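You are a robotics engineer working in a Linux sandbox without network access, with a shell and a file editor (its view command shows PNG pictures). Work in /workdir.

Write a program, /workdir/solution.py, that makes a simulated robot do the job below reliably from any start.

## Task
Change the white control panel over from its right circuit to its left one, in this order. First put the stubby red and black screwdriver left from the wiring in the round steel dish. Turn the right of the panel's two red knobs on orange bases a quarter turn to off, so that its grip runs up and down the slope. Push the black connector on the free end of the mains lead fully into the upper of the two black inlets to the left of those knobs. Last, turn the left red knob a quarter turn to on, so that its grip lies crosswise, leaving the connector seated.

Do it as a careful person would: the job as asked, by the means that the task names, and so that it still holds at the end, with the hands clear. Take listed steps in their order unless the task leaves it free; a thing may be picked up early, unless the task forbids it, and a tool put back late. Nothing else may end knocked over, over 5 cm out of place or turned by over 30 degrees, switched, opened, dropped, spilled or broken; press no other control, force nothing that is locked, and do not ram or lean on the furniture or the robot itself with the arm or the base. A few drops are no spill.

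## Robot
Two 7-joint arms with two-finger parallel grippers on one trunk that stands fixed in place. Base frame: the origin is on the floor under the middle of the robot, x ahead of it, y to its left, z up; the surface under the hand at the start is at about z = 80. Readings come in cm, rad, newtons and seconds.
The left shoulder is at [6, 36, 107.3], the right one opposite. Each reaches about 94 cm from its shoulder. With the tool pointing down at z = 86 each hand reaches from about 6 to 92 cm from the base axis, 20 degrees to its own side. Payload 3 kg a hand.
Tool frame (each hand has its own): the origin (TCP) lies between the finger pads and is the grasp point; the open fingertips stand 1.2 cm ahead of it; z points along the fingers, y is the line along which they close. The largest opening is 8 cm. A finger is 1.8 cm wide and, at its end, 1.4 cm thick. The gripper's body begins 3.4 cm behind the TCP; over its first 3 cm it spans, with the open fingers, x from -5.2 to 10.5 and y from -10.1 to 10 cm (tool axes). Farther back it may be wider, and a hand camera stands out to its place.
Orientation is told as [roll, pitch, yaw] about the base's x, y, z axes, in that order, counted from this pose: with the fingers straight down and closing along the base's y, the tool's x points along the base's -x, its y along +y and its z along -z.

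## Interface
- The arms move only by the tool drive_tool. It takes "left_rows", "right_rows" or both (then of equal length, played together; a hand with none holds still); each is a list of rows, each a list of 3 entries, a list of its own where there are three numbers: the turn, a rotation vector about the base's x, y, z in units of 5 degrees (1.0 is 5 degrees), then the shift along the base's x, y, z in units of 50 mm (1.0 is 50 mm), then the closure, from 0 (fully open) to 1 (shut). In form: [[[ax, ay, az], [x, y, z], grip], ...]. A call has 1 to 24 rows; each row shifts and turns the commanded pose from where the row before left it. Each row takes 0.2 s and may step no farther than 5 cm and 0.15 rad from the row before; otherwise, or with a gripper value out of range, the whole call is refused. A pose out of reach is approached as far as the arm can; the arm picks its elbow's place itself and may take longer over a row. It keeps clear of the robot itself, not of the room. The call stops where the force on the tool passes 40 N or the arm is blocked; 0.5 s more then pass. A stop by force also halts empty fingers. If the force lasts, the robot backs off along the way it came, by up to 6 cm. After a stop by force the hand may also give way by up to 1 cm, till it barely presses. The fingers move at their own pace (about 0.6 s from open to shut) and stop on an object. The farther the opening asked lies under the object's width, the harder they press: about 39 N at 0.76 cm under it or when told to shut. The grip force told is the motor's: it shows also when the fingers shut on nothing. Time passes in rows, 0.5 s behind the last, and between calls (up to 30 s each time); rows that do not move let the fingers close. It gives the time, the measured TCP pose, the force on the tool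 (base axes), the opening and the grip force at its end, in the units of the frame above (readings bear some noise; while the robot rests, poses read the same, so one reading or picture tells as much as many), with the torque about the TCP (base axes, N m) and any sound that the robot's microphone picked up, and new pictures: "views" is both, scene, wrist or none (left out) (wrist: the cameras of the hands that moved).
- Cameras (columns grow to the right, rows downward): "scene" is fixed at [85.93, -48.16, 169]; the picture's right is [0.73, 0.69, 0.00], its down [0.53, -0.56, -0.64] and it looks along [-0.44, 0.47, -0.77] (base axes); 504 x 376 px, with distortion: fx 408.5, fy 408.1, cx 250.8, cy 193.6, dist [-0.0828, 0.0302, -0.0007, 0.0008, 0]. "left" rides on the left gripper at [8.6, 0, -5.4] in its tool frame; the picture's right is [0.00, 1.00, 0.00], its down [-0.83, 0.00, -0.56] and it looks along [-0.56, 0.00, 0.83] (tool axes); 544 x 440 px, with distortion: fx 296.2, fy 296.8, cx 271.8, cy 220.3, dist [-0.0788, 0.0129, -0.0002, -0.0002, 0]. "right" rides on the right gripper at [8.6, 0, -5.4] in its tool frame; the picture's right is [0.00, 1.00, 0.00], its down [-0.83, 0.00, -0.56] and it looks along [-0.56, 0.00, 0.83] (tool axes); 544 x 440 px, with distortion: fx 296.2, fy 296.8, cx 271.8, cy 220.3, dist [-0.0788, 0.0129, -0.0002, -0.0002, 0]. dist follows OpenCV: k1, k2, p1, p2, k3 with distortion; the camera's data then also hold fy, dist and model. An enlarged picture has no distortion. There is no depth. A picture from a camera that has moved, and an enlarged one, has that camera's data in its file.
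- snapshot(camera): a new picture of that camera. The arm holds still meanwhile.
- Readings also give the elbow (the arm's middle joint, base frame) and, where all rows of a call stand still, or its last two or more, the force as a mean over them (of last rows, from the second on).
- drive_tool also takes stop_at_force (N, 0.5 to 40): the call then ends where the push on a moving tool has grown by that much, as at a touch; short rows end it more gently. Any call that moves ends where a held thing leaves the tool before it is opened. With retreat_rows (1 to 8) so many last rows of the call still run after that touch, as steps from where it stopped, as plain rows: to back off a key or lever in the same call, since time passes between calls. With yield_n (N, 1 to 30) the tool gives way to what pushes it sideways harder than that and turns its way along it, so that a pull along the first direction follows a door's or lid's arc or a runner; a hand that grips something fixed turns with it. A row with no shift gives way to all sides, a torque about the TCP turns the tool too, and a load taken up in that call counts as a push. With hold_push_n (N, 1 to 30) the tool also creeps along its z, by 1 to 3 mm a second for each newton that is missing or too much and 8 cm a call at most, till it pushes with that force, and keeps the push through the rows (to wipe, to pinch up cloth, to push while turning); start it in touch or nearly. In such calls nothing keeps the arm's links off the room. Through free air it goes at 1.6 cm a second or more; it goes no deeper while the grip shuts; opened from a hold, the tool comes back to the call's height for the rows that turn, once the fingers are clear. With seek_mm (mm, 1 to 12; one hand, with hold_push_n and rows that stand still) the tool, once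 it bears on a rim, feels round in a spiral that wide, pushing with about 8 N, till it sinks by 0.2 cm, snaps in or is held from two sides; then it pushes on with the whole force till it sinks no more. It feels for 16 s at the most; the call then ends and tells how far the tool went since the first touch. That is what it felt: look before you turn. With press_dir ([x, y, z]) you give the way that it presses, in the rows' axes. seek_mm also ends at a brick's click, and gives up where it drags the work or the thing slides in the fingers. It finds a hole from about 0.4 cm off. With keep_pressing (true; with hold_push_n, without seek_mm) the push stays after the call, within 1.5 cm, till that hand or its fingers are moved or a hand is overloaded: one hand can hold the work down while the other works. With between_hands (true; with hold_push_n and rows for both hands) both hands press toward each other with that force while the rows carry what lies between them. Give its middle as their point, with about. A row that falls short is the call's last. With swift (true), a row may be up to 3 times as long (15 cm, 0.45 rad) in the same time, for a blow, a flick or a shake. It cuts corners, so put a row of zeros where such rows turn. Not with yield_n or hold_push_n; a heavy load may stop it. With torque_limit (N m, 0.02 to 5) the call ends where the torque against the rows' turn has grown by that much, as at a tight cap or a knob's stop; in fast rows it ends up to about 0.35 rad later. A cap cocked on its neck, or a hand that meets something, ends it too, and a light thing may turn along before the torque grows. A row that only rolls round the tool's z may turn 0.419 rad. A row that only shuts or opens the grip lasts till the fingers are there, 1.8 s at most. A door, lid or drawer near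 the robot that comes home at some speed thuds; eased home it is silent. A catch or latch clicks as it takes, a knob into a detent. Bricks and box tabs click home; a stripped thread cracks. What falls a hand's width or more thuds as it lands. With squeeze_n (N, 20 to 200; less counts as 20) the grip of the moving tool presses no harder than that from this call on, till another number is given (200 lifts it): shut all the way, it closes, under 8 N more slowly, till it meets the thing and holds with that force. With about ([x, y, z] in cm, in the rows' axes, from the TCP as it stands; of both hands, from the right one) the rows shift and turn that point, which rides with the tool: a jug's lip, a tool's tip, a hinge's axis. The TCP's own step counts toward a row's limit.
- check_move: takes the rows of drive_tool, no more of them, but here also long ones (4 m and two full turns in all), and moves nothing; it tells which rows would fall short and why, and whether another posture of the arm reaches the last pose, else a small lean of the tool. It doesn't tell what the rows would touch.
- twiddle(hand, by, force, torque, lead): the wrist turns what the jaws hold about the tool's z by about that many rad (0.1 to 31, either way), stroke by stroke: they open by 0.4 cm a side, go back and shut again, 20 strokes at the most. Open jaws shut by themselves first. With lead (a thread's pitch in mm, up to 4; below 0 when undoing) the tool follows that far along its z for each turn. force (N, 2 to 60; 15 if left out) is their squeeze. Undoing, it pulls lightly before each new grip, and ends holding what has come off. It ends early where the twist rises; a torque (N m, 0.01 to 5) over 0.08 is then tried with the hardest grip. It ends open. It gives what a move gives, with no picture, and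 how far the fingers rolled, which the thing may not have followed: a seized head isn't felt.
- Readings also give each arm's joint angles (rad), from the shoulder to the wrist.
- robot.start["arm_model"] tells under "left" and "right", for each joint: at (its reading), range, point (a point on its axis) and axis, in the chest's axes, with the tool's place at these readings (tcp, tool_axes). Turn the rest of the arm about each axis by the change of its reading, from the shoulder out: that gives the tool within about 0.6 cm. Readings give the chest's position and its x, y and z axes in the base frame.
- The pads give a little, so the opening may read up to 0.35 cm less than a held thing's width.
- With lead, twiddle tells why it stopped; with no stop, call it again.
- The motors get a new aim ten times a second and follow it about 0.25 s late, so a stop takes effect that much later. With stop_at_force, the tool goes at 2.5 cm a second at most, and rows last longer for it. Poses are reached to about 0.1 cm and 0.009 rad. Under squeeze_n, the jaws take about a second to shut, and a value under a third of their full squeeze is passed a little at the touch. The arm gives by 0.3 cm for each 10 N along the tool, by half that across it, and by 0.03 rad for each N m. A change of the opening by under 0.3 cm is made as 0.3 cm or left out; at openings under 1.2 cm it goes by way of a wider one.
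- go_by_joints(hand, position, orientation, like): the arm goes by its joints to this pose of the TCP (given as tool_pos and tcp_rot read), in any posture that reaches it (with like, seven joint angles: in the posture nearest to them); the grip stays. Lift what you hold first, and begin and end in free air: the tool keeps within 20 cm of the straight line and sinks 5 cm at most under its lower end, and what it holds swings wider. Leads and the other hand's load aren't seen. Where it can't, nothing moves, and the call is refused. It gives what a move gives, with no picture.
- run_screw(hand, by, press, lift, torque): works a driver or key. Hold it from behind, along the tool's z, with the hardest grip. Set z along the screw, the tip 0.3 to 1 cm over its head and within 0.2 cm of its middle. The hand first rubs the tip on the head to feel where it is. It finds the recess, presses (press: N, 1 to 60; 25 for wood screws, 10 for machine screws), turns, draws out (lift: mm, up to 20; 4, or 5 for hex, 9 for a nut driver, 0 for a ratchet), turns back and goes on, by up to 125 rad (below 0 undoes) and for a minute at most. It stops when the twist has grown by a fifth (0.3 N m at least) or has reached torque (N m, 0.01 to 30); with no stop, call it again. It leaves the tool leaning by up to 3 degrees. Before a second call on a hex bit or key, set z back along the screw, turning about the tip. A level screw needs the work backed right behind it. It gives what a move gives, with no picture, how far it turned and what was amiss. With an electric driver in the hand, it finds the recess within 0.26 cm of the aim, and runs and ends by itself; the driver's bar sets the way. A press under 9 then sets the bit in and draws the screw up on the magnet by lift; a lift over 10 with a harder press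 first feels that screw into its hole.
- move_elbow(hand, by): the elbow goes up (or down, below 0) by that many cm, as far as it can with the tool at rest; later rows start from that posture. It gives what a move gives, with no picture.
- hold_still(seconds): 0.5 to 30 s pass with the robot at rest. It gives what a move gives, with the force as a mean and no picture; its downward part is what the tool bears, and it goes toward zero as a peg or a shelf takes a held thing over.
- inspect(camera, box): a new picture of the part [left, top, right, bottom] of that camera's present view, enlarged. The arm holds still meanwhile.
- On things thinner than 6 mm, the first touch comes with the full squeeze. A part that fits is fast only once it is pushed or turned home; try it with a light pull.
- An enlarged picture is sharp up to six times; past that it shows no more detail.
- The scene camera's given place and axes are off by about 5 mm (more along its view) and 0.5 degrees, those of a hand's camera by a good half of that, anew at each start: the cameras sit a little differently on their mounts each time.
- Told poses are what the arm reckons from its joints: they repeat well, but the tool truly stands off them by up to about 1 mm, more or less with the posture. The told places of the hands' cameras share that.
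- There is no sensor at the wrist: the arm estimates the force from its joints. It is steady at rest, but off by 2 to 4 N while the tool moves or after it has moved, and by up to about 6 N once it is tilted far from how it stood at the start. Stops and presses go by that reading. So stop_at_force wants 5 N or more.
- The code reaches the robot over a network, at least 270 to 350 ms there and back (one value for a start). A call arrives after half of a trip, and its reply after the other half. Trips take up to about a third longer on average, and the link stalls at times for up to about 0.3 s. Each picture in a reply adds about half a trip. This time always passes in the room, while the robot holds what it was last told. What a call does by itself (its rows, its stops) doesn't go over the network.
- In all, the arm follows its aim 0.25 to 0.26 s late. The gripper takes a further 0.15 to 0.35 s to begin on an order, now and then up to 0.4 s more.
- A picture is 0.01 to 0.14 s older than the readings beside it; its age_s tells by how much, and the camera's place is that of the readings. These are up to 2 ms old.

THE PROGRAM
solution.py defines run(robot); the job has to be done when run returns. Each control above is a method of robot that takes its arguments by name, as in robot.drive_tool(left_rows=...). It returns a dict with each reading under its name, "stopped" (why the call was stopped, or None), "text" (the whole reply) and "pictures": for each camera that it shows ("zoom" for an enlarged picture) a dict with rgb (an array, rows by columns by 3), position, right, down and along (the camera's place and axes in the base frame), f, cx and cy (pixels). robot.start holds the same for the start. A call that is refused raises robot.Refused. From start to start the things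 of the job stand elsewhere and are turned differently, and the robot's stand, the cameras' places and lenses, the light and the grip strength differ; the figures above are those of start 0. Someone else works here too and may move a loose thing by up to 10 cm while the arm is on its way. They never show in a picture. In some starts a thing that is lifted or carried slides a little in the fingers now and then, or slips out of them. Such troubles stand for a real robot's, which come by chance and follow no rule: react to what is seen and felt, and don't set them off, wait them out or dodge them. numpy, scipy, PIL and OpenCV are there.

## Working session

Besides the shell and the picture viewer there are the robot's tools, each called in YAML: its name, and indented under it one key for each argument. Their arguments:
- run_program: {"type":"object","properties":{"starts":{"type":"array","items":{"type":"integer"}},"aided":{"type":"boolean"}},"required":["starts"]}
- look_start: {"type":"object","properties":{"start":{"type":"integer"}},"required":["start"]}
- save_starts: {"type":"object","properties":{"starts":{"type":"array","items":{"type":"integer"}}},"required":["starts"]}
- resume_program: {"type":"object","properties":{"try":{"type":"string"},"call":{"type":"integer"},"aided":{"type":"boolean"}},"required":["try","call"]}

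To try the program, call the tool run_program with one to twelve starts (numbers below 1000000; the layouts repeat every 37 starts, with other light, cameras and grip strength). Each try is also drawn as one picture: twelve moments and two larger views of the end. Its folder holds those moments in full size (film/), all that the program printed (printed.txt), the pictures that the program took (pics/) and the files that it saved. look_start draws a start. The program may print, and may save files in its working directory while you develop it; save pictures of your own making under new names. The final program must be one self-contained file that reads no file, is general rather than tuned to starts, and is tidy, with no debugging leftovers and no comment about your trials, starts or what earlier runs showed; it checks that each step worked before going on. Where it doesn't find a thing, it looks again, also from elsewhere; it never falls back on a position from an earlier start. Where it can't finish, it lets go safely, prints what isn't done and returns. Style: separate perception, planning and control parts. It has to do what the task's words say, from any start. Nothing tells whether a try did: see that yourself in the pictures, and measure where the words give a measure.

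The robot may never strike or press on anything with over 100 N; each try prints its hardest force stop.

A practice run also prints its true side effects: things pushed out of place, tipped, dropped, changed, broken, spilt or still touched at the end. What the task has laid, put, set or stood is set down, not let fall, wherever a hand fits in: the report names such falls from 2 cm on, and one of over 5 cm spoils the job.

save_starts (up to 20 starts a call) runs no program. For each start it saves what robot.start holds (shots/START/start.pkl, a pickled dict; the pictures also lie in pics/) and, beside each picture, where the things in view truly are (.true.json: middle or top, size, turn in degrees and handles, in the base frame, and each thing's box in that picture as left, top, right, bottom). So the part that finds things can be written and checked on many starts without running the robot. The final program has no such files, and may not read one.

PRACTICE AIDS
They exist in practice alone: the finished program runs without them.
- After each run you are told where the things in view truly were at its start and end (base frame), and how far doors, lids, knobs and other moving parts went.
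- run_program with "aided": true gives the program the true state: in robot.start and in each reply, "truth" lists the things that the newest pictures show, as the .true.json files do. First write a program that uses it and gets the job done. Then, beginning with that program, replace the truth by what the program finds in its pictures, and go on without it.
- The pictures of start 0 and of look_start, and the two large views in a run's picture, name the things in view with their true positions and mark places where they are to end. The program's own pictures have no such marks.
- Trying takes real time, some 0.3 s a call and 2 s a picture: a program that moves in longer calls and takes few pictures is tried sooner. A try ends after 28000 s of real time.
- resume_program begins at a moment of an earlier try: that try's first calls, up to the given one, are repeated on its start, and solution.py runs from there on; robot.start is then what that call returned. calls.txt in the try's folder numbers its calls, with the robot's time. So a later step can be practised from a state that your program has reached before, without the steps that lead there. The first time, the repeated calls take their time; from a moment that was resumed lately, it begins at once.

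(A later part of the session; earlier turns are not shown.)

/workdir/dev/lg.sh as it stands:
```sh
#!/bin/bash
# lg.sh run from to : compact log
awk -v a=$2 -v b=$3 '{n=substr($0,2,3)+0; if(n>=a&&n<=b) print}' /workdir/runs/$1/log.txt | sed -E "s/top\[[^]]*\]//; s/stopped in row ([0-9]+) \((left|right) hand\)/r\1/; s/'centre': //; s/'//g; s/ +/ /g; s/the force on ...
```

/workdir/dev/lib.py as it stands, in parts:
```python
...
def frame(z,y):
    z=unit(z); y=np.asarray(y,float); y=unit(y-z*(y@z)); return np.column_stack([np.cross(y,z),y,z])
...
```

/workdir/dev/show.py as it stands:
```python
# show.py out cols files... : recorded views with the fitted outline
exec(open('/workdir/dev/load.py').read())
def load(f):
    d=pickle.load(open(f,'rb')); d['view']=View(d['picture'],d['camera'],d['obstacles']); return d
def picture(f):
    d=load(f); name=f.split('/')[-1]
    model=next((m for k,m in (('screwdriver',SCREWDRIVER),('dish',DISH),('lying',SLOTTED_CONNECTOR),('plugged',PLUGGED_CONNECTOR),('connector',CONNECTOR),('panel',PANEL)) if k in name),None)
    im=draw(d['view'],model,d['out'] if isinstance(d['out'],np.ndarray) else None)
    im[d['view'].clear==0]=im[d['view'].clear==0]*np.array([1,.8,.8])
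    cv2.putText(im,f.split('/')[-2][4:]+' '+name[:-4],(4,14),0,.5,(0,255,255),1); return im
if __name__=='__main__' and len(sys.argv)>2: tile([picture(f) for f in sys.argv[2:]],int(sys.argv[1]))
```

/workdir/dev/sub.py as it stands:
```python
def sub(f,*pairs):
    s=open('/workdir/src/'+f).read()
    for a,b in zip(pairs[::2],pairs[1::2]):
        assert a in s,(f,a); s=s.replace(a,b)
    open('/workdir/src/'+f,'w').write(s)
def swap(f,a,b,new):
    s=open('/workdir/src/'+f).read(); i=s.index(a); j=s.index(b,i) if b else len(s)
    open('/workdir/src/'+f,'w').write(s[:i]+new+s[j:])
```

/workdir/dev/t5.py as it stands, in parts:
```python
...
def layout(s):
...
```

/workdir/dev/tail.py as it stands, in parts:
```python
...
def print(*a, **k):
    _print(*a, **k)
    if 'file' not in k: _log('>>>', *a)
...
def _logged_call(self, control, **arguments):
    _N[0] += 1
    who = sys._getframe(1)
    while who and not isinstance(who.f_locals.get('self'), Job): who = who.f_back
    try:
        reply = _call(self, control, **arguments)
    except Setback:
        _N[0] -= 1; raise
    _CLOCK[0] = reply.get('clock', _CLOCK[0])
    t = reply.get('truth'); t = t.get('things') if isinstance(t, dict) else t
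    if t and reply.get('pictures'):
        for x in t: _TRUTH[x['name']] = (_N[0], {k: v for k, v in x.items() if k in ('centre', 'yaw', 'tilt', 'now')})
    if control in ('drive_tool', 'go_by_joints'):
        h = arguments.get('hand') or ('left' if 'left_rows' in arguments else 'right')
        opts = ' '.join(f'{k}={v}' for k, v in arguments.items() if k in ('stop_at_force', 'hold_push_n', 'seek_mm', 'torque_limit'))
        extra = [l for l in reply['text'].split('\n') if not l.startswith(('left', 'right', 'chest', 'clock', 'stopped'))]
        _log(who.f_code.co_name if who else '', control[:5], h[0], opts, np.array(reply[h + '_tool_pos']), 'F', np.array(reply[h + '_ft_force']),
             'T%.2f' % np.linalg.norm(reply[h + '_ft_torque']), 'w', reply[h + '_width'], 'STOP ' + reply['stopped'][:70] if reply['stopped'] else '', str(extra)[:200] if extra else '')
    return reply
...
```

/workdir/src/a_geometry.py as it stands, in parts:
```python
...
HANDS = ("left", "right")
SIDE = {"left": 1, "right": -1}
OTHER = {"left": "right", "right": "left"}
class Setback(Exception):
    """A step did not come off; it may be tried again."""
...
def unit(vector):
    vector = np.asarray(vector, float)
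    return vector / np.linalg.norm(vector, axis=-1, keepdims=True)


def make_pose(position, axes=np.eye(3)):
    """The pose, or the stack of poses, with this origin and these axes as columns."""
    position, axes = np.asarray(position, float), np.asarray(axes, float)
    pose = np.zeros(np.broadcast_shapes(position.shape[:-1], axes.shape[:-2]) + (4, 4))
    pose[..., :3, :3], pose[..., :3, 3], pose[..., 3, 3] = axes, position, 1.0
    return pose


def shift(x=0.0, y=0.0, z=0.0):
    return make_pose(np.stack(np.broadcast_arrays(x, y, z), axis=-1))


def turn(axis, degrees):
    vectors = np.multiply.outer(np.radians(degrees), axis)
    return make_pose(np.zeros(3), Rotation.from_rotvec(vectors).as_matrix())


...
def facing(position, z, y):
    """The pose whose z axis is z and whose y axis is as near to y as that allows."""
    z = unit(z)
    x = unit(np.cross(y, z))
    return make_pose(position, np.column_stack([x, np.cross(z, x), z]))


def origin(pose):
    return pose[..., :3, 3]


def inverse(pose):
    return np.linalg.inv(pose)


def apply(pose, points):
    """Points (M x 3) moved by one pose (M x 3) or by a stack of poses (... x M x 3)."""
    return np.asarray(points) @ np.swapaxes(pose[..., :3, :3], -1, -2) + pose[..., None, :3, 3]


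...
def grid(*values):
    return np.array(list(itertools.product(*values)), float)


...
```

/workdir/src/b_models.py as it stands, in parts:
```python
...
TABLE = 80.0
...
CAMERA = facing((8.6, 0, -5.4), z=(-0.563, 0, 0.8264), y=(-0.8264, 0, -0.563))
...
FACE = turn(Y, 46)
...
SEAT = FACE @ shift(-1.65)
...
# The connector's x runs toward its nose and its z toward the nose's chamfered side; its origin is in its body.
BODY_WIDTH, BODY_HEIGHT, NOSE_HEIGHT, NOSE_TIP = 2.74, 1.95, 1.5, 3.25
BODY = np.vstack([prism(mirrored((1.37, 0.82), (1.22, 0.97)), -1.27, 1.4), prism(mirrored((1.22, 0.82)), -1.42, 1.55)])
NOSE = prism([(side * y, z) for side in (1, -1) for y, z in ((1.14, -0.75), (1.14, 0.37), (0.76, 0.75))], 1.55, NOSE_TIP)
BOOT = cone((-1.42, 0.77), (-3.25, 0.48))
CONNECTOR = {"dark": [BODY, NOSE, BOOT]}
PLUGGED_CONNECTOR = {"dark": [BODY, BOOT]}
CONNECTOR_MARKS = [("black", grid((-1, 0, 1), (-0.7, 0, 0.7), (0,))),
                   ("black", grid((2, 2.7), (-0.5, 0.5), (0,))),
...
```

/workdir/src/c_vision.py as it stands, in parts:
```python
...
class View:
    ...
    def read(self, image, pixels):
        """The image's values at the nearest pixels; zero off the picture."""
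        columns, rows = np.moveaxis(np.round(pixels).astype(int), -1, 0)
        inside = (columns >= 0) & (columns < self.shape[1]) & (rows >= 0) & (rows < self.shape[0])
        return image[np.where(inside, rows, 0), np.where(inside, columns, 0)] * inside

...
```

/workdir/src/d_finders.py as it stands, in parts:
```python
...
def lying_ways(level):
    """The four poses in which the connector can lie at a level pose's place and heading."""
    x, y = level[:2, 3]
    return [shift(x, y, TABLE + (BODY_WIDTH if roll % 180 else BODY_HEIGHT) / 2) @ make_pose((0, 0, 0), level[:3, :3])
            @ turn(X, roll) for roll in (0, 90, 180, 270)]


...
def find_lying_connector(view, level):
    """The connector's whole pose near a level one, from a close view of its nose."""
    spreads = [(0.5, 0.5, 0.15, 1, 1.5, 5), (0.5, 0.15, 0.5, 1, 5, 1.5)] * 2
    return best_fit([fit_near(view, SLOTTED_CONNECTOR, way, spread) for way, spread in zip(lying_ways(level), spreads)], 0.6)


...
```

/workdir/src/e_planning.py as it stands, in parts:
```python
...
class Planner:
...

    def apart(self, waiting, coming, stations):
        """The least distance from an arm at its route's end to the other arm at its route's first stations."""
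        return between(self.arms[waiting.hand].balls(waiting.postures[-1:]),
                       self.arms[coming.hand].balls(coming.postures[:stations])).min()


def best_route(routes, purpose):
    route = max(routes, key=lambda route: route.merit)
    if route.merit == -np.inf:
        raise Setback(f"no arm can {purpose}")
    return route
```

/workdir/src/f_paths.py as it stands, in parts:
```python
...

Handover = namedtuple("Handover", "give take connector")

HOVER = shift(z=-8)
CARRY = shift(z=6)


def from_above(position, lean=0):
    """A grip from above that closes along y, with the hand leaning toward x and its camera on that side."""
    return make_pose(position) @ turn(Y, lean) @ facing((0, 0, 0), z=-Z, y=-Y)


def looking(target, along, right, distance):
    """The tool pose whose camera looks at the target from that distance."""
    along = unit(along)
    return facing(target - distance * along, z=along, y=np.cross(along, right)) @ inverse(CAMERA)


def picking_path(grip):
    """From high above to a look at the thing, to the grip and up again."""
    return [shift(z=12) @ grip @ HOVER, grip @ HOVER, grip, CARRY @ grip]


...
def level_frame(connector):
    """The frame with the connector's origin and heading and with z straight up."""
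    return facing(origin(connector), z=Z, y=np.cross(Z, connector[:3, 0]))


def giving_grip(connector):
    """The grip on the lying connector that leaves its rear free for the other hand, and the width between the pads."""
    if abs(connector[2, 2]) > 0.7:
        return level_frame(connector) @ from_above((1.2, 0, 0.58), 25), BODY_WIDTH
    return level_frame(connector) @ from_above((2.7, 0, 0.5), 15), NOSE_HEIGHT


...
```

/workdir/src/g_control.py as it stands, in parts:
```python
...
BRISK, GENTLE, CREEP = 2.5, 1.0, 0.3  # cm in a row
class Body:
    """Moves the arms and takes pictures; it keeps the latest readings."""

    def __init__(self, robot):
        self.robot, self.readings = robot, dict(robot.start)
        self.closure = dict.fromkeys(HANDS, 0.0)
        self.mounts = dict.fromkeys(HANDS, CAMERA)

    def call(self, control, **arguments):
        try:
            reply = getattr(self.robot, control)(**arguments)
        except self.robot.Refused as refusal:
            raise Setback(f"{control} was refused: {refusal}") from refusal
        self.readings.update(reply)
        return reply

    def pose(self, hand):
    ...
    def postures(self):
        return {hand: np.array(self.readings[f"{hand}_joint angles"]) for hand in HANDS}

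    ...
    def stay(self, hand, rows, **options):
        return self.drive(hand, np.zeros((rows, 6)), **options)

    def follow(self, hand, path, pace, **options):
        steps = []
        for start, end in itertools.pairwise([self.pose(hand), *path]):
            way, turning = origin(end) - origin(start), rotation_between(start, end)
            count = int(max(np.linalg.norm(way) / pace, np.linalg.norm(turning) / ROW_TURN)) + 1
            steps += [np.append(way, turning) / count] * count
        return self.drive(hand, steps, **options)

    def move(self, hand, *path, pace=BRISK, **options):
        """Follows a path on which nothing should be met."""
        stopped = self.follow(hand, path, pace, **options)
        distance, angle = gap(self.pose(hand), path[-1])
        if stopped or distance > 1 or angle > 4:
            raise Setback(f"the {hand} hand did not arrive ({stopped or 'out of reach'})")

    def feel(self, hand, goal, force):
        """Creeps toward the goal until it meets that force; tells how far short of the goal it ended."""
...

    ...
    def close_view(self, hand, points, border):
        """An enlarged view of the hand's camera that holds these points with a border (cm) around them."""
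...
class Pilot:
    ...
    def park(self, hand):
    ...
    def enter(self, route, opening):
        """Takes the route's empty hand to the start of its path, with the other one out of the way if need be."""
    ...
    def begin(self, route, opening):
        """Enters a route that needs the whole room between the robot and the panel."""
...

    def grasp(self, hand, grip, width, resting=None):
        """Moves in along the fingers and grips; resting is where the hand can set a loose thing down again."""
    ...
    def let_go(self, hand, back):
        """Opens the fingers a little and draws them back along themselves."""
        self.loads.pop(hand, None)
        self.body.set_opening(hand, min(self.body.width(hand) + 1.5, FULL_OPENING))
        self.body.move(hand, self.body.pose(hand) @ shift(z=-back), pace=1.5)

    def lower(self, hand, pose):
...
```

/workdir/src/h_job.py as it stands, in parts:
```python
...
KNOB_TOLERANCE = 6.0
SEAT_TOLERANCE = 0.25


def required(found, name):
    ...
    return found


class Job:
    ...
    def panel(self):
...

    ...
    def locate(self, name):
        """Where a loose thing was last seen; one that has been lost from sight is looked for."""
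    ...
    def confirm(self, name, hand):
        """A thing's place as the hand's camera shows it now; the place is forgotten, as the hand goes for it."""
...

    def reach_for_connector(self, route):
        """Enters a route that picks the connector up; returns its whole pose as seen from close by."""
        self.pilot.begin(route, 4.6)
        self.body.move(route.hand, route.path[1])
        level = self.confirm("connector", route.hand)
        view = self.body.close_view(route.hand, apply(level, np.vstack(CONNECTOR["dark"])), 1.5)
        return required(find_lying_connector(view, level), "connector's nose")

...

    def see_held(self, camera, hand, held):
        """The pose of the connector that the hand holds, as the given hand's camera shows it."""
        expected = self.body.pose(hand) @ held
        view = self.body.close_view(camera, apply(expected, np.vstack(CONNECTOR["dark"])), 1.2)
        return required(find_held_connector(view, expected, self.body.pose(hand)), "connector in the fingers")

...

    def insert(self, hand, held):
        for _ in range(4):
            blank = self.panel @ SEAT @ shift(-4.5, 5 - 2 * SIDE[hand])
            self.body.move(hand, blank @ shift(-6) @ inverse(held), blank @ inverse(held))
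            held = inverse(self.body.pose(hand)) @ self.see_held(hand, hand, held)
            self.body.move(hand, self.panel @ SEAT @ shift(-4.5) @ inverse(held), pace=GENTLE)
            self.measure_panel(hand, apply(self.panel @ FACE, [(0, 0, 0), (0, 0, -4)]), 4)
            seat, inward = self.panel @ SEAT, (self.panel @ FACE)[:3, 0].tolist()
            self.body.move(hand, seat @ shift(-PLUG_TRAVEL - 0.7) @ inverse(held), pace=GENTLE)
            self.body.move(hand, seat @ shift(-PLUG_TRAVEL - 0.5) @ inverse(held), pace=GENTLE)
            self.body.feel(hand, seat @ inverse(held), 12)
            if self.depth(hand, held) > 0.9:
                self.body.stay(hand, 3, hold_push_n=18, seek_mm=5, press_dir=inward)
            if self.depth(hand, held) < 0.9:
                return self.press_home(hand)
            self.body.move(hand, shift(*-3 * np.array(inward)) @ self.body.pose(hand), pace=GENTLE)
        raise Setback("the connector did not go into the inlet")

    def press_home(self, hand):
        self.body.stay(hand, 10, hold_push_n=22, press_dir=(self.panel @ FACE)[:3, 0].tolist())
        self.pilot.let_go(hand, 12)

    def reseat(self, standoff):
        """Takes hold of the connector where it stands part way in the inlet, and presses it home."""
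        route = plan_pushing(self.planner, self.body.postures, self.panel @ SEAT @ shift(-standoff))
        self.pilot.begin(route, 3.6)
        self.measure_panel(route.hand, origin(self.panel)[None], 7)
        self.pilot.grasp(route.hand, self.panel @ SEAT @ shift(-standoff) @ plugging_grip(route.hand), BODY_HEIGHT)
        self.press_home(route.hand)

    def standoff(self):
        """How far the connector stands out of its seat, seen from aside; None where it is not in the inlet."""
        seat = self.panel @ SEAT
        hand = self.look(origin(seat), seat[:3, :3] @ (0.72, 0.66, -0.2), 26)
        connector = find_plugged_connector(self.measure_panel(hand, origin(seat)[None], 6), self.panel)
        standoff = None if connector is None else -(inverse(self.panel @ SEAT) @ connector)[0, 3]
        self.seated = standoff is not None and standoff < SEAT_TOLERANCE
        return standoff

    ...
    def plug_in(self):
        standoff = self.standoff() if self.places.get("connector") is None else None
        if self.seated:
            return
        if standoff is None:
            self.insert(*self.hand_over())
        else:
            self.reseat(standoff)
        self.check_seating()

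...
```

```bash
cd /workdir && dev/lg.sh 016_start7 42 112 | grep -v "refine_panel\|persist"
```

```text
[ 42 102.4] reach_for_connector go_by l [ 52.79 58.92 100.89] F [ 0. -0.4 -2.3] T0.23 w 7.99 
[ 43 104.3] reach_for_connector drive l [ 52.78 58.9 100.91] F [-0.1 -0.2 -2. ] T0.23 w 4.61 
[ 44 106.2] reach_for_connector drive l [52.91 58.87 88.95] F [-0.2 -1.8 -1.6] T0.17 w 4.61 
[ 45 106.2] find_connector [52.79 54.42 81.16] h90.1 p-0.1 [[(0.88, 64), (0.88, 64)]] {[52.8, 54.4, 81.0], yaw: 0.0, tilt: 90} err [-0.01 0.02 0.16]
[ 46 106.2] find_lying_connector [52.8 54.42 81.18] h90.0 p0.3 [[(0.95, 286), (0.69, 284)]] {[52.8, 54.4, 81.0], yaw: 0.0, tilt: 90} err [0. 0.02 0.18]
[ 47 110.8] pick_connector drive l [52.81 57.33 85.42] F [ 0.3 -0.9 -0.4] T0.35 w 4.61 
[ 48 114.5] pick_connector drive l stop_at_force=9 [52.82 55.66 81.79] F [-1. -0.8 -2.4] T0.32 w 4.61 
[ 49 116.1] pick_connector drive l [52.82 55.68 81.81] F [-0.9 -0.1 -2.4] T0.39 w 2.74 
[ 50 118.3] pick_connector drive l [52.81 55.57 87.7 ] F [-0.8 -0.8 -3.1] T0.34 w 2.74 
[ 51 122.9] fetch_connector drive l [46.65 19.38 87.89] F [0.1 0.5 0. ] T0.16 w 2.74 
[ 52 124.4] fetch_connector drive l [46.78 19.46 85.18] F [-0.9 -1.3 0.5] T0.33 w 2.74 
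[ 53 128.2] fetch_connector drive l stop_at_force=8 [46.81 19.45 81.97] F [-0.7 -1.2 1.6] T0.25 w 2.74 STOP r14: the force on the tool changed by as muc 
[ 54 129.9] fetch_connector drive l [46.81 19.46 81.97] F [-1. -0.9 0.8] T0.26 w 4.21 
[ 55 132.0] fetch_connector drive l [49.75 17.76 89.2 ] F [-1.6 -0.3 0.8] T0.26 w 4.21 
[ 56 135.8] reach_for_connector drive l [47.64 20.81 96.19] F [-1.1 0. 0.3] T0.33 w 4.21 
[ 57 140.6] reach_for_connector go_by l [ 33.98 56.98 123.99] F [-0.4 -0.4 -1.1] T0.25 w 4.21 
[ 58 144.2] reach_for_connector go_by r [ 49.61 17.82 100.98] F [ 0.5 -0.8 1. ] T0.30 w 1.98 
[ 59 145.8] reach_for_connector drive r [ 49.65 17.77 100.99] F [ 0.6 -0.6 0.9] T0.29 w 4.61 
[ 60 147.8] reach_for_connector drive r [49.67 17.65 89.08] F [-0.5 -1. 0.4] T0.24 w 4.61 
[ 61 147.8] find_connector None [[(0.53, 49), (0.5, 42)]] {[42.6, 38.5, 81.0], yaw: -32.0, tilt: 90}
[ 61 147.8] >>> Setback: the connector was not seen
[ 65 160.9] look go_by r [ 75.89 10.9 110.04] F [-1.9 -1.8 -0.9] T0.77 w 6.08 
[ 66 162.6] look drive r [ 75.9 10.89 110.09] F [-2.4 -1.5 -0.5] T0.74 w 7.99 
[ 68 162.6] find_plugged_connector None [[(0.05, 87), (0.01, 78)]] {[42.6, 38.5, 81.0], yaw: -32.0, tilt: 90}
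[ 69 167.5] look go_by l [ 41.64 43.06 114.68] F [-1.7 -2.4 1.1] T0.37 w 4.21 
[ 70 169.9] look drive l [ 41.7 43.01 114.72] F [-1.7 -1. 0.6] T0.26 w 7.99 
[ 71 169.9] find_connector [42.68 38.39 81.1 ] h57.8 p0.0 [[(1.0, 31), (1.0, 31)]] {[42.6, 38.5, 81.0], yaw: -32.0, tilt: 90} err [ 0.08 -0.11 0.1 ]
[ 72 179.1] reach_for_connector drive r [ 73.85 7.85 117.09] F [-3.2 -3.3 -1.8] T0.66 w 7.99 
[ 73 182.9] reach_for_connector go_by r [ 33.97 -57.04 123.96] F [0. 0.8 0.3] T0.25 w 7.99 
[ 74 187.2] reach_for_connector go_by l [ 45.12 42.27 100.93] F [-0.1 -0.6 -1.7] T0.31 w 7.99 
[ 75 189.0] reach_for_connector drive l [ 45.12 42.27 100.94] F [ 0. -0.7 -1.8] T0.31 w 4.61 
[ 76 190.8] reach_for_connector drive l [45.16 42.27 88.92] F [-1.3 -1.3 -1.6] T0.48 w 4.61 
[ 77 190.8] find_connector [42.59 38.51 81.19] h58.0 p-0.2 [[(0.95, 63), (0.94, 64)]] {[42.6, 38.5, 81.0], yaw: -32.0, tilt: 90} err [-0.01 0.01 0.19]
[ 78 190.8] find_lying_connector [42.6 38.5 81.21] h58.0 p0.1 [[(0.97, 287), (0.79, 287)]] {[42.6, 38.5, 81.0], yaw: -32.0, tilt: 90} err [ 0. -0. 0.21]
[ 79 195.4] pick_connector drive l [44.12 40.97 85.42] F [-1. -0.8 -0.7] T0.47 w 4.61 
[ 80 199.1] pick_connector drive l stop_at_force=9 [43.27 39.55 81.79] F [-1.4 -0.4 -0.8] T0.39 w 4.61 
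[ 81 201.2] pick_connector drive l [43.26 39.57 81.79] F [ 0.3 -1.1 -0.1] T0.26 w 2.74 
[ 82 203.6] pick_connector drive l [43.25 39.47 87.78] F [-1.5 -0.7 -1.1] T0.30 w 2.74 
[ 83 207.4] fetch_connector drive l [46.83 19.43 87.74] F [-0.4 -0.4 -0.5] T0.20 w 2.74 
[ 84 208.9] fetch_connector drive l [46.67 19.47 85.28] F [-0.7 -0.1 -0.4] T0.17 w 2.74 
[ 85 212.6] fetch_connector drive l stop_at_force=8 [46.73 19.41 81.9 ] F [-1.2 -0.9 2.2] T0.39 w 2.74 STOP r14: the force on the tool changed by as muc 
[ 86 214.2] fetch_connector drive l [46.73 19.42 81.9 ] F [-1.3 -0.7 0.9] T0.23 w 4.21 
[ 87 216.3] fetch_connector drive l [49.58 17.73 89.15] F [ 0. -0.2 0.3] T0.05 w 4.21 
[ 88 219.8] reach_for_connector drive l [47.6 20.76 96.19] F [-1. -0.2 -0.5] T0.24 w 4.21 
[ 89 224.6] reach_for_connector go_by l [ 34.04 57.04 124.01] F [-0.2 -0.6 -1.8] T0.34 w 4.21 
[ 90 228.2] reach_for_connector go_by r [ 49.63 17.73 100.99] F [-0.8 -0.8 1.2] T0.38 w 7.99 
[ 91 229.9] reach_for_connector drive r [ 49.66 17.7 101. ] F [-0.7 -0.8 1.2] T0.38 w 4.61 
[ 92 231.7] reach_for_connector drive r [49.63 17.77 89.14] F [-0.1 -2.4 0.8] T0.43 w 4.61 
[ 93 231.7] find_connector [42.75 35.14 81.08] h51.8 p0.1 [[(0.81, 52), (0.8, 51)]] {[42.6, 35.3, 81.0], yaw: -39.0, tilt: 90} err [ 0.15 -0.16 0.08]
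[ 93 231.7] >>> Setback: the connector has moved
[ 97 247.4] reach_for_connector go_by l [ 45.62 38.76 100.86] F [-1.9 -0.6 -0.9] T0.36 w 4.21 
[ 98 249.3] reach_for_connector drive l [ 45.62 38.76 100.88] F [-1.9 -0.6 -0.9] T0.36 w 4.61 
[ 99 251.2] reach_for_connector drive l [45.48 38.72 88.95] F [-1.2 -0.3 -0.1] T0.29 w 4.61 
[100 251.2] find_connector [42.59 35.29 81.14] h50.9 p-0.3 [[(0.94, 64), (0.94, 64)]] {[42.6, 35.3, 81.0], yaw: -39.0, tilt: 90} err [-0.01 -0.01 0.14]
[101 251.2] find_lying_connector [42.61 35.28 81.18] h50.9 p0.0 [[(0.98, 285), (0.77, 288)]] {[42.6, 35.3, 81.0], yaw: -39.0, tilt: 90} err [ 0.01 -0.02 0.18]
[102 255.6] pick_connector drive l [44.49 37.53 85.41] F [-1. -0.2 -1.9] T0.22 w 4.61 
[103 259.2] pick_connector drive l stop_at_force=9 [43.44 36.28 81.75] F [-1.9 -0.5 -2.1] T0.48 w 4.61 
[104 260.9] pick_connector drive l [43.43 36.28 81.75] F [-1.9 -0.6 -1.9] T0.49 w 2.74 
[105 263.2] pick_connector drive l [43.31 36.23 87.81] F [-1.6 -1.1 -1.7] T0.32 w 2.74 
[106 266.7] fetch_connector drive l [46.73 19.38 87.79] F [-0.5 -0.3 -0.7] T0.21 w 2.74 
[107 268.1] fetch_connector drive l [46.8 19.44 85.25] F [-0.1 -0.9 0.1] T0.32 w 2.74 
[108 271.8] fetch_connector drive l stop_at_force=8 [46.86 19.44 81.78] F [-0.8 -1.3 0. ] T0.44 w 2.74 STOP r14: the force on the tool changed by as muc 
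[109 273.5] fetch_connector drive l [46.8 19.5 81.8] F [-1.3 0.6 0.5] T0.26 w 4.21 
[110 275.6] fetch_connector drive l [49.7 17.72 89.01] F [-1. -0.7 0.4] T0.23 w 4.21 
[111 279.7] reach_for_connector drive l [47.71 20.79 96. ] F [-0.8 -0.4 -0.2] T0.23 w 4.21 
[112 284.6] reach_for_connector go_by l [ 33.98 57.06 124. ] F [ 0.5 -0.3 -0.4] T0.22 w 4.21 
```

```bash
cd /workdir && python dev/show.py 3 runs/016_start7/v002_find_connector.pkl runs/016_start7/v061_find_connector.pkl runs/016_start7/v071_find_connector.pkl && python - <<'E'
import cv2,glob,numpy as np
m=cv2.imread('/workdir/viz/m.png')
fs=sorted(glob.glob('/workdir/runs/016_start7/film/*.png')); print(fs)
row=np.hstack([cv2.resize(cv2.imread(fs[i]),(544,406)) for i in (0,3,4)])
cv2.imwrite('/workdir/viz/m.png',cv2.resize(np.vstack([m,row]),None,fx=.8,fy=.8,interpolation=cv2.INTER_AREA))
E
```

```text
['/workdir/runs/016_start7/film/00_0s.png', '/workdir/runs/016_start7/film/01_28s.png', '/workdir/runs/016_start7/film/02_56s.png', '/workdir/runs/016_start7/film/03_89s.png', '/workdir/runs/016_start7/film/04_118s.png', '/workdir/runs/016_start7/film/05_153s.png', '/workdir/runs/016_start7/film/06_199s.png', '/workdir/runs/016_start7/film/07_249s.png', '/workdir/runs/016_start7/film/08_310s.png', '/workdir/runs/016_start7/film/09_410s.png', '/workdir/runs/016_start7/film/10_506s.png', '/workdir/runs/016_start7/film/11_602s.png']
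```

View /workdir/viz/m.png

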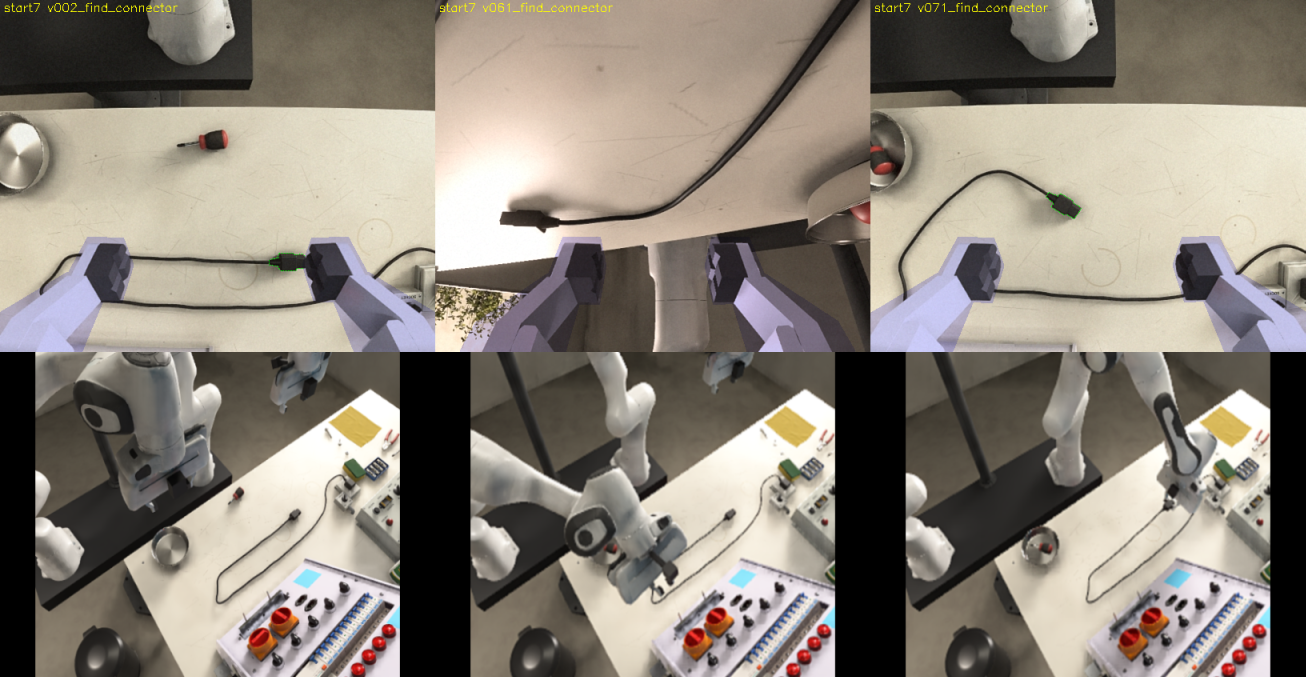

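```bash
cd /workdir && cp -r src src_bak1 && python - <<'E'
exec(open('dev/sub.py').read())
sub('b_models.py','BODY_WIDTH, BODY_HEIGHT, NOSE_HEIGHT, NOSE_TIP = 2.74, 1.95, 1.5, 3.25','BODY_WIDTH, BODY_HEIGHT, NOSE_WIDTH, NOSE_HEIGHT, NOSE_TIP = 2.74, 1.95, 2.28, 1.5, 3.25',
 'CONNECTOR = {"dark": [BODY, NOSE, BOOT]}\n','CONNECTOR = {"dark": [BODY, NOSE, BOOT]}\nCONNECTOR_CORNERS = np.vstack(CONNECTOR["dark"])\n')
sub('f_paths.py','Handover = namedtuple("Handover", "give take connector")\n','''Grip = namedtuple("Grip", "hand pose width")  # the tool's pose in the connector's frame; the width between the pads
Handover = namedtuple("Handover", "give take giving taking merit")
''')
swap('f_paths.py','def giving_grip',None,'''def lies_flat(connector):
    return abs(connector[2, 2]) > 0.7


def level_grip(hand, connector, pose, width):
    """A grip whose pose is given in the lying connector's level frame."""
    return Grip(hand, inverse(connector) @ level_frame(connector) @ pose, width)


def front_grip(hand, connector):
    """The grip from above that leaves the connector's rear free for the other hand."""
    if lies_flat(connector):
        return level_grip(hand, connector, from_above((1.2, 0, 0.5), 25), BODY_WIDTH)
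    return level_grip(hand, connector, from_above(NOSE_HOLD, 15), NOSE_HEIGHT)


def rear_grip(hand, connector):
    """The grip from above that leaves the connector's nose free for the other hand."""
    pose = turn(Z, 180) @ from_above((0.5, 0, 0.5), 25)
    return level_grip(hand, connector, pose, BODY_WIDTH if lies_flat(connector) else BODY_HEIGHT)


def side_grip(hand, connector):
    """The grip on the nose of the lifted connector, from the hand's own side."""
    pose = turn(X, -90 * SIDE[hand]) @ from_above(NOSE_HOLD, 15)
    return level_grip(hand, connector, pose, NOSE_HEIGHT if lies_flat(connector) else NOSE_WIDTH)


def plugging_grip(hand):
    """The grip from behind that keeps the hand clear of the panel's controls and of the lead."""
    pose = shift(-0.8) @ turn(Z, -25 * SIDE[hand]) @ facing((0, 0, 0), z=X, y=-SIDE[hand] * Z)
    return Grip(hand, pose, BODY_HEIGHT)


def resting_pose(tool, connector):
    """Where the hand, with its fingers turned straight down, sets the held connector on the table below."""
    overhang = apply(inverse(tool) @ connector, CONNECTOR_CORNERS)[:, 2].max()
    upright = Rotation.align_vectors([-Z], [tool[:3, 2]])[0].as_matrix() @ tool[:3, :3]
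    return make_pose((*origin(tool)[:2], TABLE + max(overhang, 1.8)), upright)


def plan_study(planner, postures, level):
    """A route to a close view of the lying connector's nose."""
    paths = [picking_path(level @ turn(Z, aside) @ from_above((1.2, 0, 0.5), 25))[:2] for aside in (0, 25, -25)]
    routes = [route._replace(merit=route.merit - cost) for hand in HANDS
              for route, cost in zip(planner.routes(hand, paths, postures[hand]), (0, 0.3, 0.3))]
    return best_route(routes, "look at the connector")


def taking_path(connector, grip):
    """From a look at the held connector from aside, against the table, to the grip on it."""
    tool = connector @ grip.pose
    along = turn(Z, -22 * SIDE[grip.hand])[:3, :3] @ unit(tool[:3, 2] * (1, 1, 0)) - 0.75 * Z
    return [looking(origin(connector), along, tool[:3, 1], 26), tool @ shift(z=-10), tool]


def plugging_path(seat, grip):
    return [seat @ shift(-12) @ grip.pose, seat @ grip.pose]


def handover_places(panel, dish, rear_hand, rolled):
    """Poses in free air for the connector's level frame, with its rear toward that hand, and the cost of each."""
    rolls, pitches = ((0, 45, -45, 90, -90), (20, 45)) if rolled else ((0,), (20, 0))
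    x, y, heading, pitch, roll = grid((-26, -33), (-10, 0, 10), (15, 35, 55, 75), pitches, rolls).T
    places = (shift(panel[0, 3] + x, panel[1, 3] / 2 + y, TABLE + 19) @ turn(Z, -SIDE[rear_hand] * heading)
              @ turn(Y, pitch) @ turn(X, roll))
    from_dish = np.linalg.norm(origin(places)[:, :2] - origin(dish)[:2], axis=1)
    return places, 0.002 * np.abs(heading - 55) + 0.005 * np.abs(pitch - 20) + 0.02 * np.maximum(25 - from_dish, 0)


def plan_handover(planner, postures, connector, dish, giving, taking, earlier, last):
    """Routes on which one hand brings the connector and the other takes it; None where there are none.

    The giver picks the connector up, unless it has it from an earlier hand-over. The last taker plugs it in.
    """
    rear_hand = taking.hand if last else giving.hand
    places, costs = handover_places(planner.panel, dish, rear_hand, last and connector[2, 2] < 0.7)
    places = places @ inverse(level_frame(connector)) @ connector
    start = earlier.take.path[-1:] if earlier else picking_path(connector @ giving.pose)
    posture = earlier.take.postures[-1] if earlier else postures[giving.hand]
    gives = planner.routes(giving.hand, [start + [place @ giving.pose] for place in places], posture, not earlier)
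    able = [index for index, give in enumerate(gives) if give.merit > -np.inf]
    if not able:
        return None
    end = plugging_path(planner.panel @ SEAT, taking) if last else []
    takes = planner.routes(taking.hand, [taking_path(places[index], taking) + end for index in able],
                           postures[taking.hand])
    handovers = [Handover(gives[index], take, giving, taking, gives[index].merit + take.merit - costs[index])
                 for index, take in zip(able, takes) if take.merit > -np.inf and planner.apart(gives[index], take) > 0]
    return max(handovers, key=lambda handover: handover.merit, default=None)


def plan_chain(planner, postures, connector, dish, grips):
    """The hand-overs that pass the connector through these grips; none where that cannot be done."""
    chain = [None]
    for giving, taking in itertools.pairwise(grips):
        chain.append(plan_handover(planner, postures, connector, dish, giving, taking, chain[-1], taking is grips[-1]))
        if chain[-1] is None:
            return []
    return chain[1:]


def plan_passing(planner, postures, connector, dish):
    """Hand-overs from the table to the plugging grip: one, or two where the same arm has to pick up and plug in."""
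    direct = [(front_grip(hand, connector), plugging_grip(OTHER[hand])) for hand in HANDS]
    relayed = [(rear_grip(hand, connector), side_grip(OTHER[hand], connector), plugging_grip(hand)) for hand in HANDS]
    for choices in (direct, relayed):
        chains = [chain for grips in choices if (chain := plan_chain(planner, postures, connector, dish, grips))]
        if chains:
            return max(chains, key=lambda chain: min(handover.merit for handover in chain))
    raise Setback("no arm can take the connector to the inlet")


def plan_pushing(planner, postures, connector):
    """A route to the grip on the connector that stands in the inlet."""
    routes = [planner.routes(hand, [[connector @ plugging_grip(hand).pose @ shift(z=-back) for back in (14, 0)]],
                             postures[hand])[0] for hand in HANDS]
    return best_route(routes, "reach the inlet")
''')
sub('f_paths.py','CARRY = shift(z=6)\n','CARRY = shift(z=6)\nNOSE_HOLD = (2.85, 0, 0.45)\n')
sub('e_planning.py','''    def apart(self, waiting, coming, stations):
        """The least distance from an arm at its route's end to the other arm at its route's first stations."""''','''    def apart(self, waiting, coming):
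        """The least distance from an arm at its route's end to the other arm as it comes in for a hand-over."""''','coming.postures[:stations]','coming.postures[:3]')
sub('g_control.py','''        self.mounts = dict.fromkeys(HANDS, CAMERA)
''','''        self.mounts = dict.fromkeys(HANDS, CAMERA)
        self.sounds = ""
''','''        self.readings.update(reply)
''','''        self.readings.update(reply)
        self.sounds += str(reply.get("heard", ""))
''','it keeps the latest readings.','it keeps the latest readings and notes what it hears.',
'''        self.body.move(hand, self.body.pose(hand) @ shift(z=-back), pace=1.5)
''','''        if self.body.follow(hand, [self.body.pose(hand) @ shift(z=-back)], 1.5):
            raise Setback(f"the {hand} hand was stopped as it drew back")
''')
swap('h_job.py','    def reach_for_connector','    def see_held','''    def study_connector(self):
        """The lying connector's whole pose, from a close view of its nose."""
        route = plan_study(self.planner, self.body.postures, self.locate("connector"))
        self.pilot.begin(route, 4.6)
        self.body.move(route.hand, route.path[1])
        level = self.confirm("connector", route.hand)
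        view = self.body.close_view(route.hand, apply(level, CONNECTOR_CORNERS), 1.5)
        self.body.move(route.hand, route.path[0])
        return required(find_lying_connector(view, level), "connector's nose")

    def pick_connector(self, route, grip, connector):
        self.pilot.begin(route, grip.width + 1.9)
        self.body.move(grip.hand, route.path[1])
        self.places["connector"] = connector
        tool = level_frame(self.confirm("connector", grip.hand)) @ inverse(level_frame(connector)) @ route.path[2]
        tool[2, 3] = route.path[2][2, 3]
        self.pilot.grasp(grip.hand, tool, grip.width, tool)
        self.body.move(grip.hand, CARRY @ tool, pace=GENTLE)

    def hand_over(self, handover):
        giver, taker = handover.giving.hand, handover.taking.hand
        self.body.move(giver, handover.give.path[-1])
        self.pilot.enter(handover.take, handover.taking.width + 2.8)
        connector = self.see_held(taker, giver, inverse(handover.giving.pose))
        tool = connector @ handover.taking.pose
        self.body.move(taker, tool @ shift(z=-10))
        self.pilot.grasp(taker, tool, handover.taking.width, resting_pose(tool, connector))
        self.pilot.let_go(giver, 9)
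        self.pilot.park(giver)

    def take_connector(self):
        """Picks the connector up and passes it on until a hand has it in the plugging grip; returns that grip."""
        dish, connector = self.locate("dish"), self.study_connector()
        handovers = plan_passing(self.planner, self.body.postures, connector, dish)
        self.pick_connector(handovers[0].give, handovers[0].giving, connector)
        for handover in handovers:
            self.hand_over(handover)
        return handovers[-1].taking

''')
sub('h_job.py','apply(expected, np.vstack(CONNECTOR["dark"]))','apply(expected, CONNECTOR_CORNERS)','''    def insert(self, hand, held):
''','''    def insert(self, grip):
        hand, held = grip.hand, inverse(grip.pose)
        self.body.sounds = ""
''','self.insert(*self.hand_over())','self.insert(self.take_connector())','plugging_grip(route.hand), BODY_HEIGHT','plugging_grip(route.hand).pose, BODY_HEIGHT',
'''        self.body.stay(hand, 10, hold_push_n=22, press_dir=(self.panel @ FACE)[:3, 0].tolist())
''','''        """Presses the connector in until it snaps into its seat, and lets it go."""
        inward = (self.panel @ FACE)[:3, 0]
        self.body.stay(hand, 12, hold_push_n=30, press_dir=inward.tolist())
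        if "snap" not in self.body.sounds:
            self.body.feel(hand, shift(*1.5 * inward) @ self.body.pose(hand), 35)
''','''        self.seated = standoff is not None and standoff < SEAT_TOLERANCE
''','''        tolerance = SNAPPED_TOLERANCE if "snap" in self.body.sounds else SEAT_TOLERANCE
        self.seated = standoff is not None and standoff < tolerance
''','SEAT_TOLERANCE = 0.25\n','SEAT_TOLERANCE, SNAPPED_TOLERANCE = 0.1, 0.4\n')
s=open('/workdir/dev/tail.py').read()
s=s.replace("str(extra)[:200] if extra else '')","str(extra)[:200] if extra else '', ('HEARD', reply['heard']) if 'heard' in reply else '', 'grip %.0f' % reply[h + '_grasp_force'] if 'hold_push_n' in arguments else '')")
open('/workdir/dev/tail.py','w').write(s)
E
cat dev/t5.py | head -20; cat dev/t7.py
```

```text
exec(open('dev/load.py').read())
def layout(s):
    st=pickle.load(open(f'shots/{s}/start.pkl','rb'))
    d={x['name']:x for x in json.load(open(f'shots/{s}/pics/000_scene.true.json'))['things']}
    panel=make_pose(np.array(d['upper power inlet']['centre'])-1.05*FACE[:3,0])
    sd=shift(*d['stubby screwdriver']['centre'])@turn(Z,d['stubby screwdriver']['yaw'])
    dish=shift(*d['steel parts dish']['centre'][:2],80)
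    con=shift(*d['mains lead connector']['centre'][:2],80.975)@turn(Z,90)
    pl=Planner(st); pl.panel=panel
    return st,pl,panel,sd,dish,con
exec(open('dev/t5.py').read())
seen=set()
for s in range(37):
    st,pl,panel,sd,dish,con=layout(s)
    t0=time.time(); r=plan_stowing(pl,pl.rest,sd,dish); line=f'{s} stow {r.hand} {r.merit:.2f} turn {gap(r.path[2],r.path[-1])[1]:.0f} swing {pl.swing_clearance(r.hand,pl.rest,r.postures[0]):.0f} {time.time()-t0:.1f}s'
    key=tuple(origin(panel)[:2].round().tolist())
    if key not in seen:
        seen.add(key)
        for k,way in enumerate(lying_ways(con)):
            if k and s not in (0,2,3,16): continue
            t0=time.time(); h=plan_handover(pl,pl.rest,way,HANDS if k==0 else ['left'],k==0 or True)
            if h is None and k==0:
                f=plan_fetching(pl,pl.rest,way,[dish]); way=f.path[-1]@inverse(f.path[2])@way; line+=f'\n    fetch {f.hand} {f.merit:.2f} {origin(way)} {heading(way):.0f}'
                h=plan_handover(pl,pl.rest,way,HANDS)
            line+=f'\n    {key} way {k} '+('none' if h is None else f'{h.give.hand} {h.give.merit:.2f} {h.take.merit:.2f} {origin(h.connector)} {heading(h.connector):.0f} top {h.connector[:3,2]} apart {pl.apart(h.give,h.take,1):.1f} {pl.apart(h.give,h.take,3):.1f}')+f' {time.time()-t0:.1f}s'
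    print(line,flush=True)
```

```bash
cd /workdir && cat > dev/t7.py <<'E'
exec(open('dev/t5.py').read())
seen=set()
for s in map(int,sys.argv[1:]):
    st,pl,panel,sd,dish,con=layout(s)
    key=tuple(origin(panel)[:2].round().tolist())
    r=plan_study(pl,pl.rest,con)
    for k,way in enumerate(lying_ways(con)):
        if k and (key in seen or s not in (0,3,7,16)): continue
        t0=time.time()
        try: hs=plan_passing(pl,pl.rest,way,dish)
        except Setback: hs=[]
        line=f'{s} {key} study {r.hand[0]}{r.merit:.2f} way{k} '
        for h in hs:
            P=h.give.path[-1]@inverse(h.giving.pose)
            line+=f'| {h.give.hand[0]} {h.give.merit:.2f} {h.take.merit:.2f} {origin(P)[:2].round()} h{heading(P):.0f} p{-np.degrees(np.arcsin(P[2,0])):.0f} ap {pl.apart(h.give,h.take):.1f} dish {np.linalg.norm((origin(P)-origin(dish))[:2]):.0f} '
        print(line,f'{time.time()-t0:.1f}s',flush=True)
    seen.add(key)
E
OMP_NUM_THREADS=1 python dev/t7.py $(seq 0 2 36) > /tmp/a.txt 2>&1 & OMP_NUM_THREADS=1 python dev/t7.py $(seq 1 2 35) > /tmp/b.txt 2>&1; wait; cat /tmp/a.txt /tmp/b.txt | sort -n
```

```text
0 (77.0, -5.0) study l0.48 way0 | l 0.40 0.54 [51.  8.] h55 p20 ap 2.3 dish 46  2.2s
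0 (77.0, -5.0) study l0.48 way1 | l 0.39 0.42 [51.  8.] h55 p20 ap 6.4 dish 46  12.8s
0 (77.0, -5.0) study l0.48 way2 | l 0.40 0.31 [44. -2.] h15 p20 ap 1.2 dish 34  6.3s
0 (77.0, -5.0) study l0.48 way3 | l 0.39 0.56 [51.  8.] h55 p20 ap 2.4 dish 46  6.4s
1 (77.0, 0.0) study l0.50 way0 | l 0.41 0.57 [51. 10.] h55 p20 ap 2.3 dish 40  2.0s
2 (82.0, 5.0) study l0.67 way0 | l 0.59 0.57 [49. 13.] h55 p20 ap 2.3 dish 37  2.1s
3 (87.0, 10.0) study l0.67 way0 | l 0.59 0.35 [54.  5.] h55 p20 ap 2.3 dish 29  1.9s
3 (87.0, 10.0) study l0.67 way1 | l 0.60 0.35 [61. -5.] h55 p20 ap 6.4 dish 24  12.9s
3 (87.0, 10.0) study l0.67 way2 | l 0.41 0.32 [61. -5.] h75 p20 ap 2.3 dish 24  7.9s
3 (87.0, 10.0) study l0.67 way3 | l 0.60 0.36 [54.  5.] h55 p20 ap 2.4 dish 29  8.2s
4 (87.0, 10.0) study l0.67 way0 | l 0.59 0.35 [54.  5.] h55 p20 ap 2.3 dish 25  2.0s
5 (82.0, 5.0) study l0.67 way0 | l 0.59 0.56 [56. -7.] h55 p20 ap 2.3 dish 28  2.2s
6 (82.0, 0.0) study l0.66 way0 | l 0.57 0.55 [56. 10.] h55 p20 ap 2.3 dish 29  2.0s
7 (82.0, 25.0) study l0.67 way0  3.1s
7 (82.0, 25.0) study l0.67 way1  8.2s
7 (82.0, 25.0) study l0.67 way2  7.8s
7 (82.0, 25.0) study l0.67 way3  8.3s
8 (77.0, 0.0) study l0.50 way0 | l 0.41 0.57 [51. 10.] h55 p20 ap 2.3 dish 39  1.6s
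9 (82.0, 5.0) study l0.67 way0 | l 0.59 0.57 [49. 13.] h55 p20 ap 2.3 dish 40  2.4s
10 (82.0, 5.0) study l0.67 way0 | l 0.59 0.57 [49. 13.] h55 p20 ap 2.3 dish 39  2.1s
11 (82.0, -5.0) study l0.64 way0 | l 0.56 0.56 [56. -2.] h55 p20 ap 2.3 dish 28  2.5s
12 (82.0, 5.0) study l0.67 way0 | l 0.59 0.57 [49. 13.] h55 p20 ap 2.3 dish 41  1.7s
13 (82.0, 5.0) study l0.67 way0 | l 0.59 0.57 [49. 13.] h55 p20 ap 2.3 dish 29  2.6s
14 (77.0, 0.0) study l0.50 way0 | l 0.41 0.56 [51. 10.] h55 p20 ap 2.3 dish 30  2.7s
15 (82.0, 5.0) study l0.67 way0 | l 0.59 0.57 [49. 13.] h55 p20 ap 2.3 dish 25  2.2s
16 (92.0, -15.0) study l0.66 way0 | l 0.58 0.55 [59.  3.] h35 p20 ap 2.3 dish 37  2.3s
16 (92.0, -15.0) study l0.66 way1 | l 0.60 0.55 [66. -7.] h55 p20 ap 6.4 dish 31  9.3s
16 (92.0, -15.0) study l0.66 way2 | l 0.57 0.54 [ 66. -17.] h75 p20 ap 2.3 dish 24  8.0s
16 (92.0, -15.0) study l0.66 way3 | l 0.60 0.59 [59.  3.] h55 p20 ap 2.4 dish 37  8.4s
17 (87.0, 0.0) study l0.67 way0 | l 0.59 0.56 [54. 10.] h55 p20 ap 2.3 dish 25  2.5s
18 (87.0, 10.0) study l0.67 way0 | l 0.59 0.35 [54.  5.] h55 p20 ap 2.3 dish 29  2.1s
19 (77.0, 0.0) study l0.50 way0 | l 0.41 0.56 [51. 10.] h55 p20 ap 2.3 dish 40  2.4s
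20 (77.0, 0.0) study l0.50 way0 | l 0.41 0.57 [51. 10.] h55 p20 ap 2.3 dish 29  2.0s
21 (77.0, 0.0) study l0.50 way0 | l 0.41 0.57 [51. 10.] h55 p20 ap 2.3 dish 29  2.3s
22 (77.0, 0.0) study l0.50 way0 | l 0.41 0.56 [51. 10.] h55 p20 ap 2.3 dish 28  2.5s
23 (77.0, 10.0) study l0.58 way0 | l 0.47 0.53 [51. 15.] h55 p20 ap 2.3 dish 43  1.6s
24 (77.0, -5.0) study l0.49 way0 | l 0.40 0.54 [51.  8.] h55 p20 ap 2.3 dish 40  2.0s
25 (82.0, 5.0) study l0.67 way0 | l 0.59 0.57 [49. 13.] h55 p20 ap 2.3 dish 34  2.2s
26 (77.0, 5.0) study l0.53 way0 | l 0.43 0.56 [51. 13.] h55 p20 ap 2.3 dish 27  2.7s
27 (77.0, -5.0) study l0.48 way0 | l 0.40 0.54 [51.  8.] h55 p20 ap 2.3 dish 46  1.7s
28 (77.0, 0.0) study l0.50 way0 | l 0.41 0.57 [51. 10.] h55 p20 ap 2.3 dish 25  2.2s
29 (87.0, 10.0) study l0.67 way0 | l 0.59 0.35 [54.  5.] h55 p20 ap 2.3 dish 25  2.3s
30 (82.0, -5.0) study l0.64 way0 | l 0.56 0.57 [ 56. -12.] h55 p20 ap 2.3 dish 33  2.2s
31 (82.0, 5.0) study l0.67 way0 | l 0.59 0.57 [49. 13.] h55 p20 ap 2.3 dish 43  2.7s
32 (77.0, -5.0) study l0.48 way0 | l 0.40 0.54 [51.  8.] h55 p20 ap 2.3 dish 39  1.9s
33 (82.0, 5.0) study l0.67 way0 | l 0.59 0.57 [49. 13.] h55 p20 ap 2.3 dish 38  2.0s
34 (77.0, 5.0) study l0.53 way0 | l 0.43 0.56 [51. 13.] h55 p20 ap 2.3 dish 28  2.3s
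35 (82.0, -5.0) study l0.64 way0 | l 0.56 0.57 [ 56. -12.] h55 p20 ap 2.3 dish 26  2.2s
36 (77.0, -5.0) study l0.48 way0 | l 0.40 0.54 [51.  8.] h55 p20 ap 2.3 dish 41  1.5s
```

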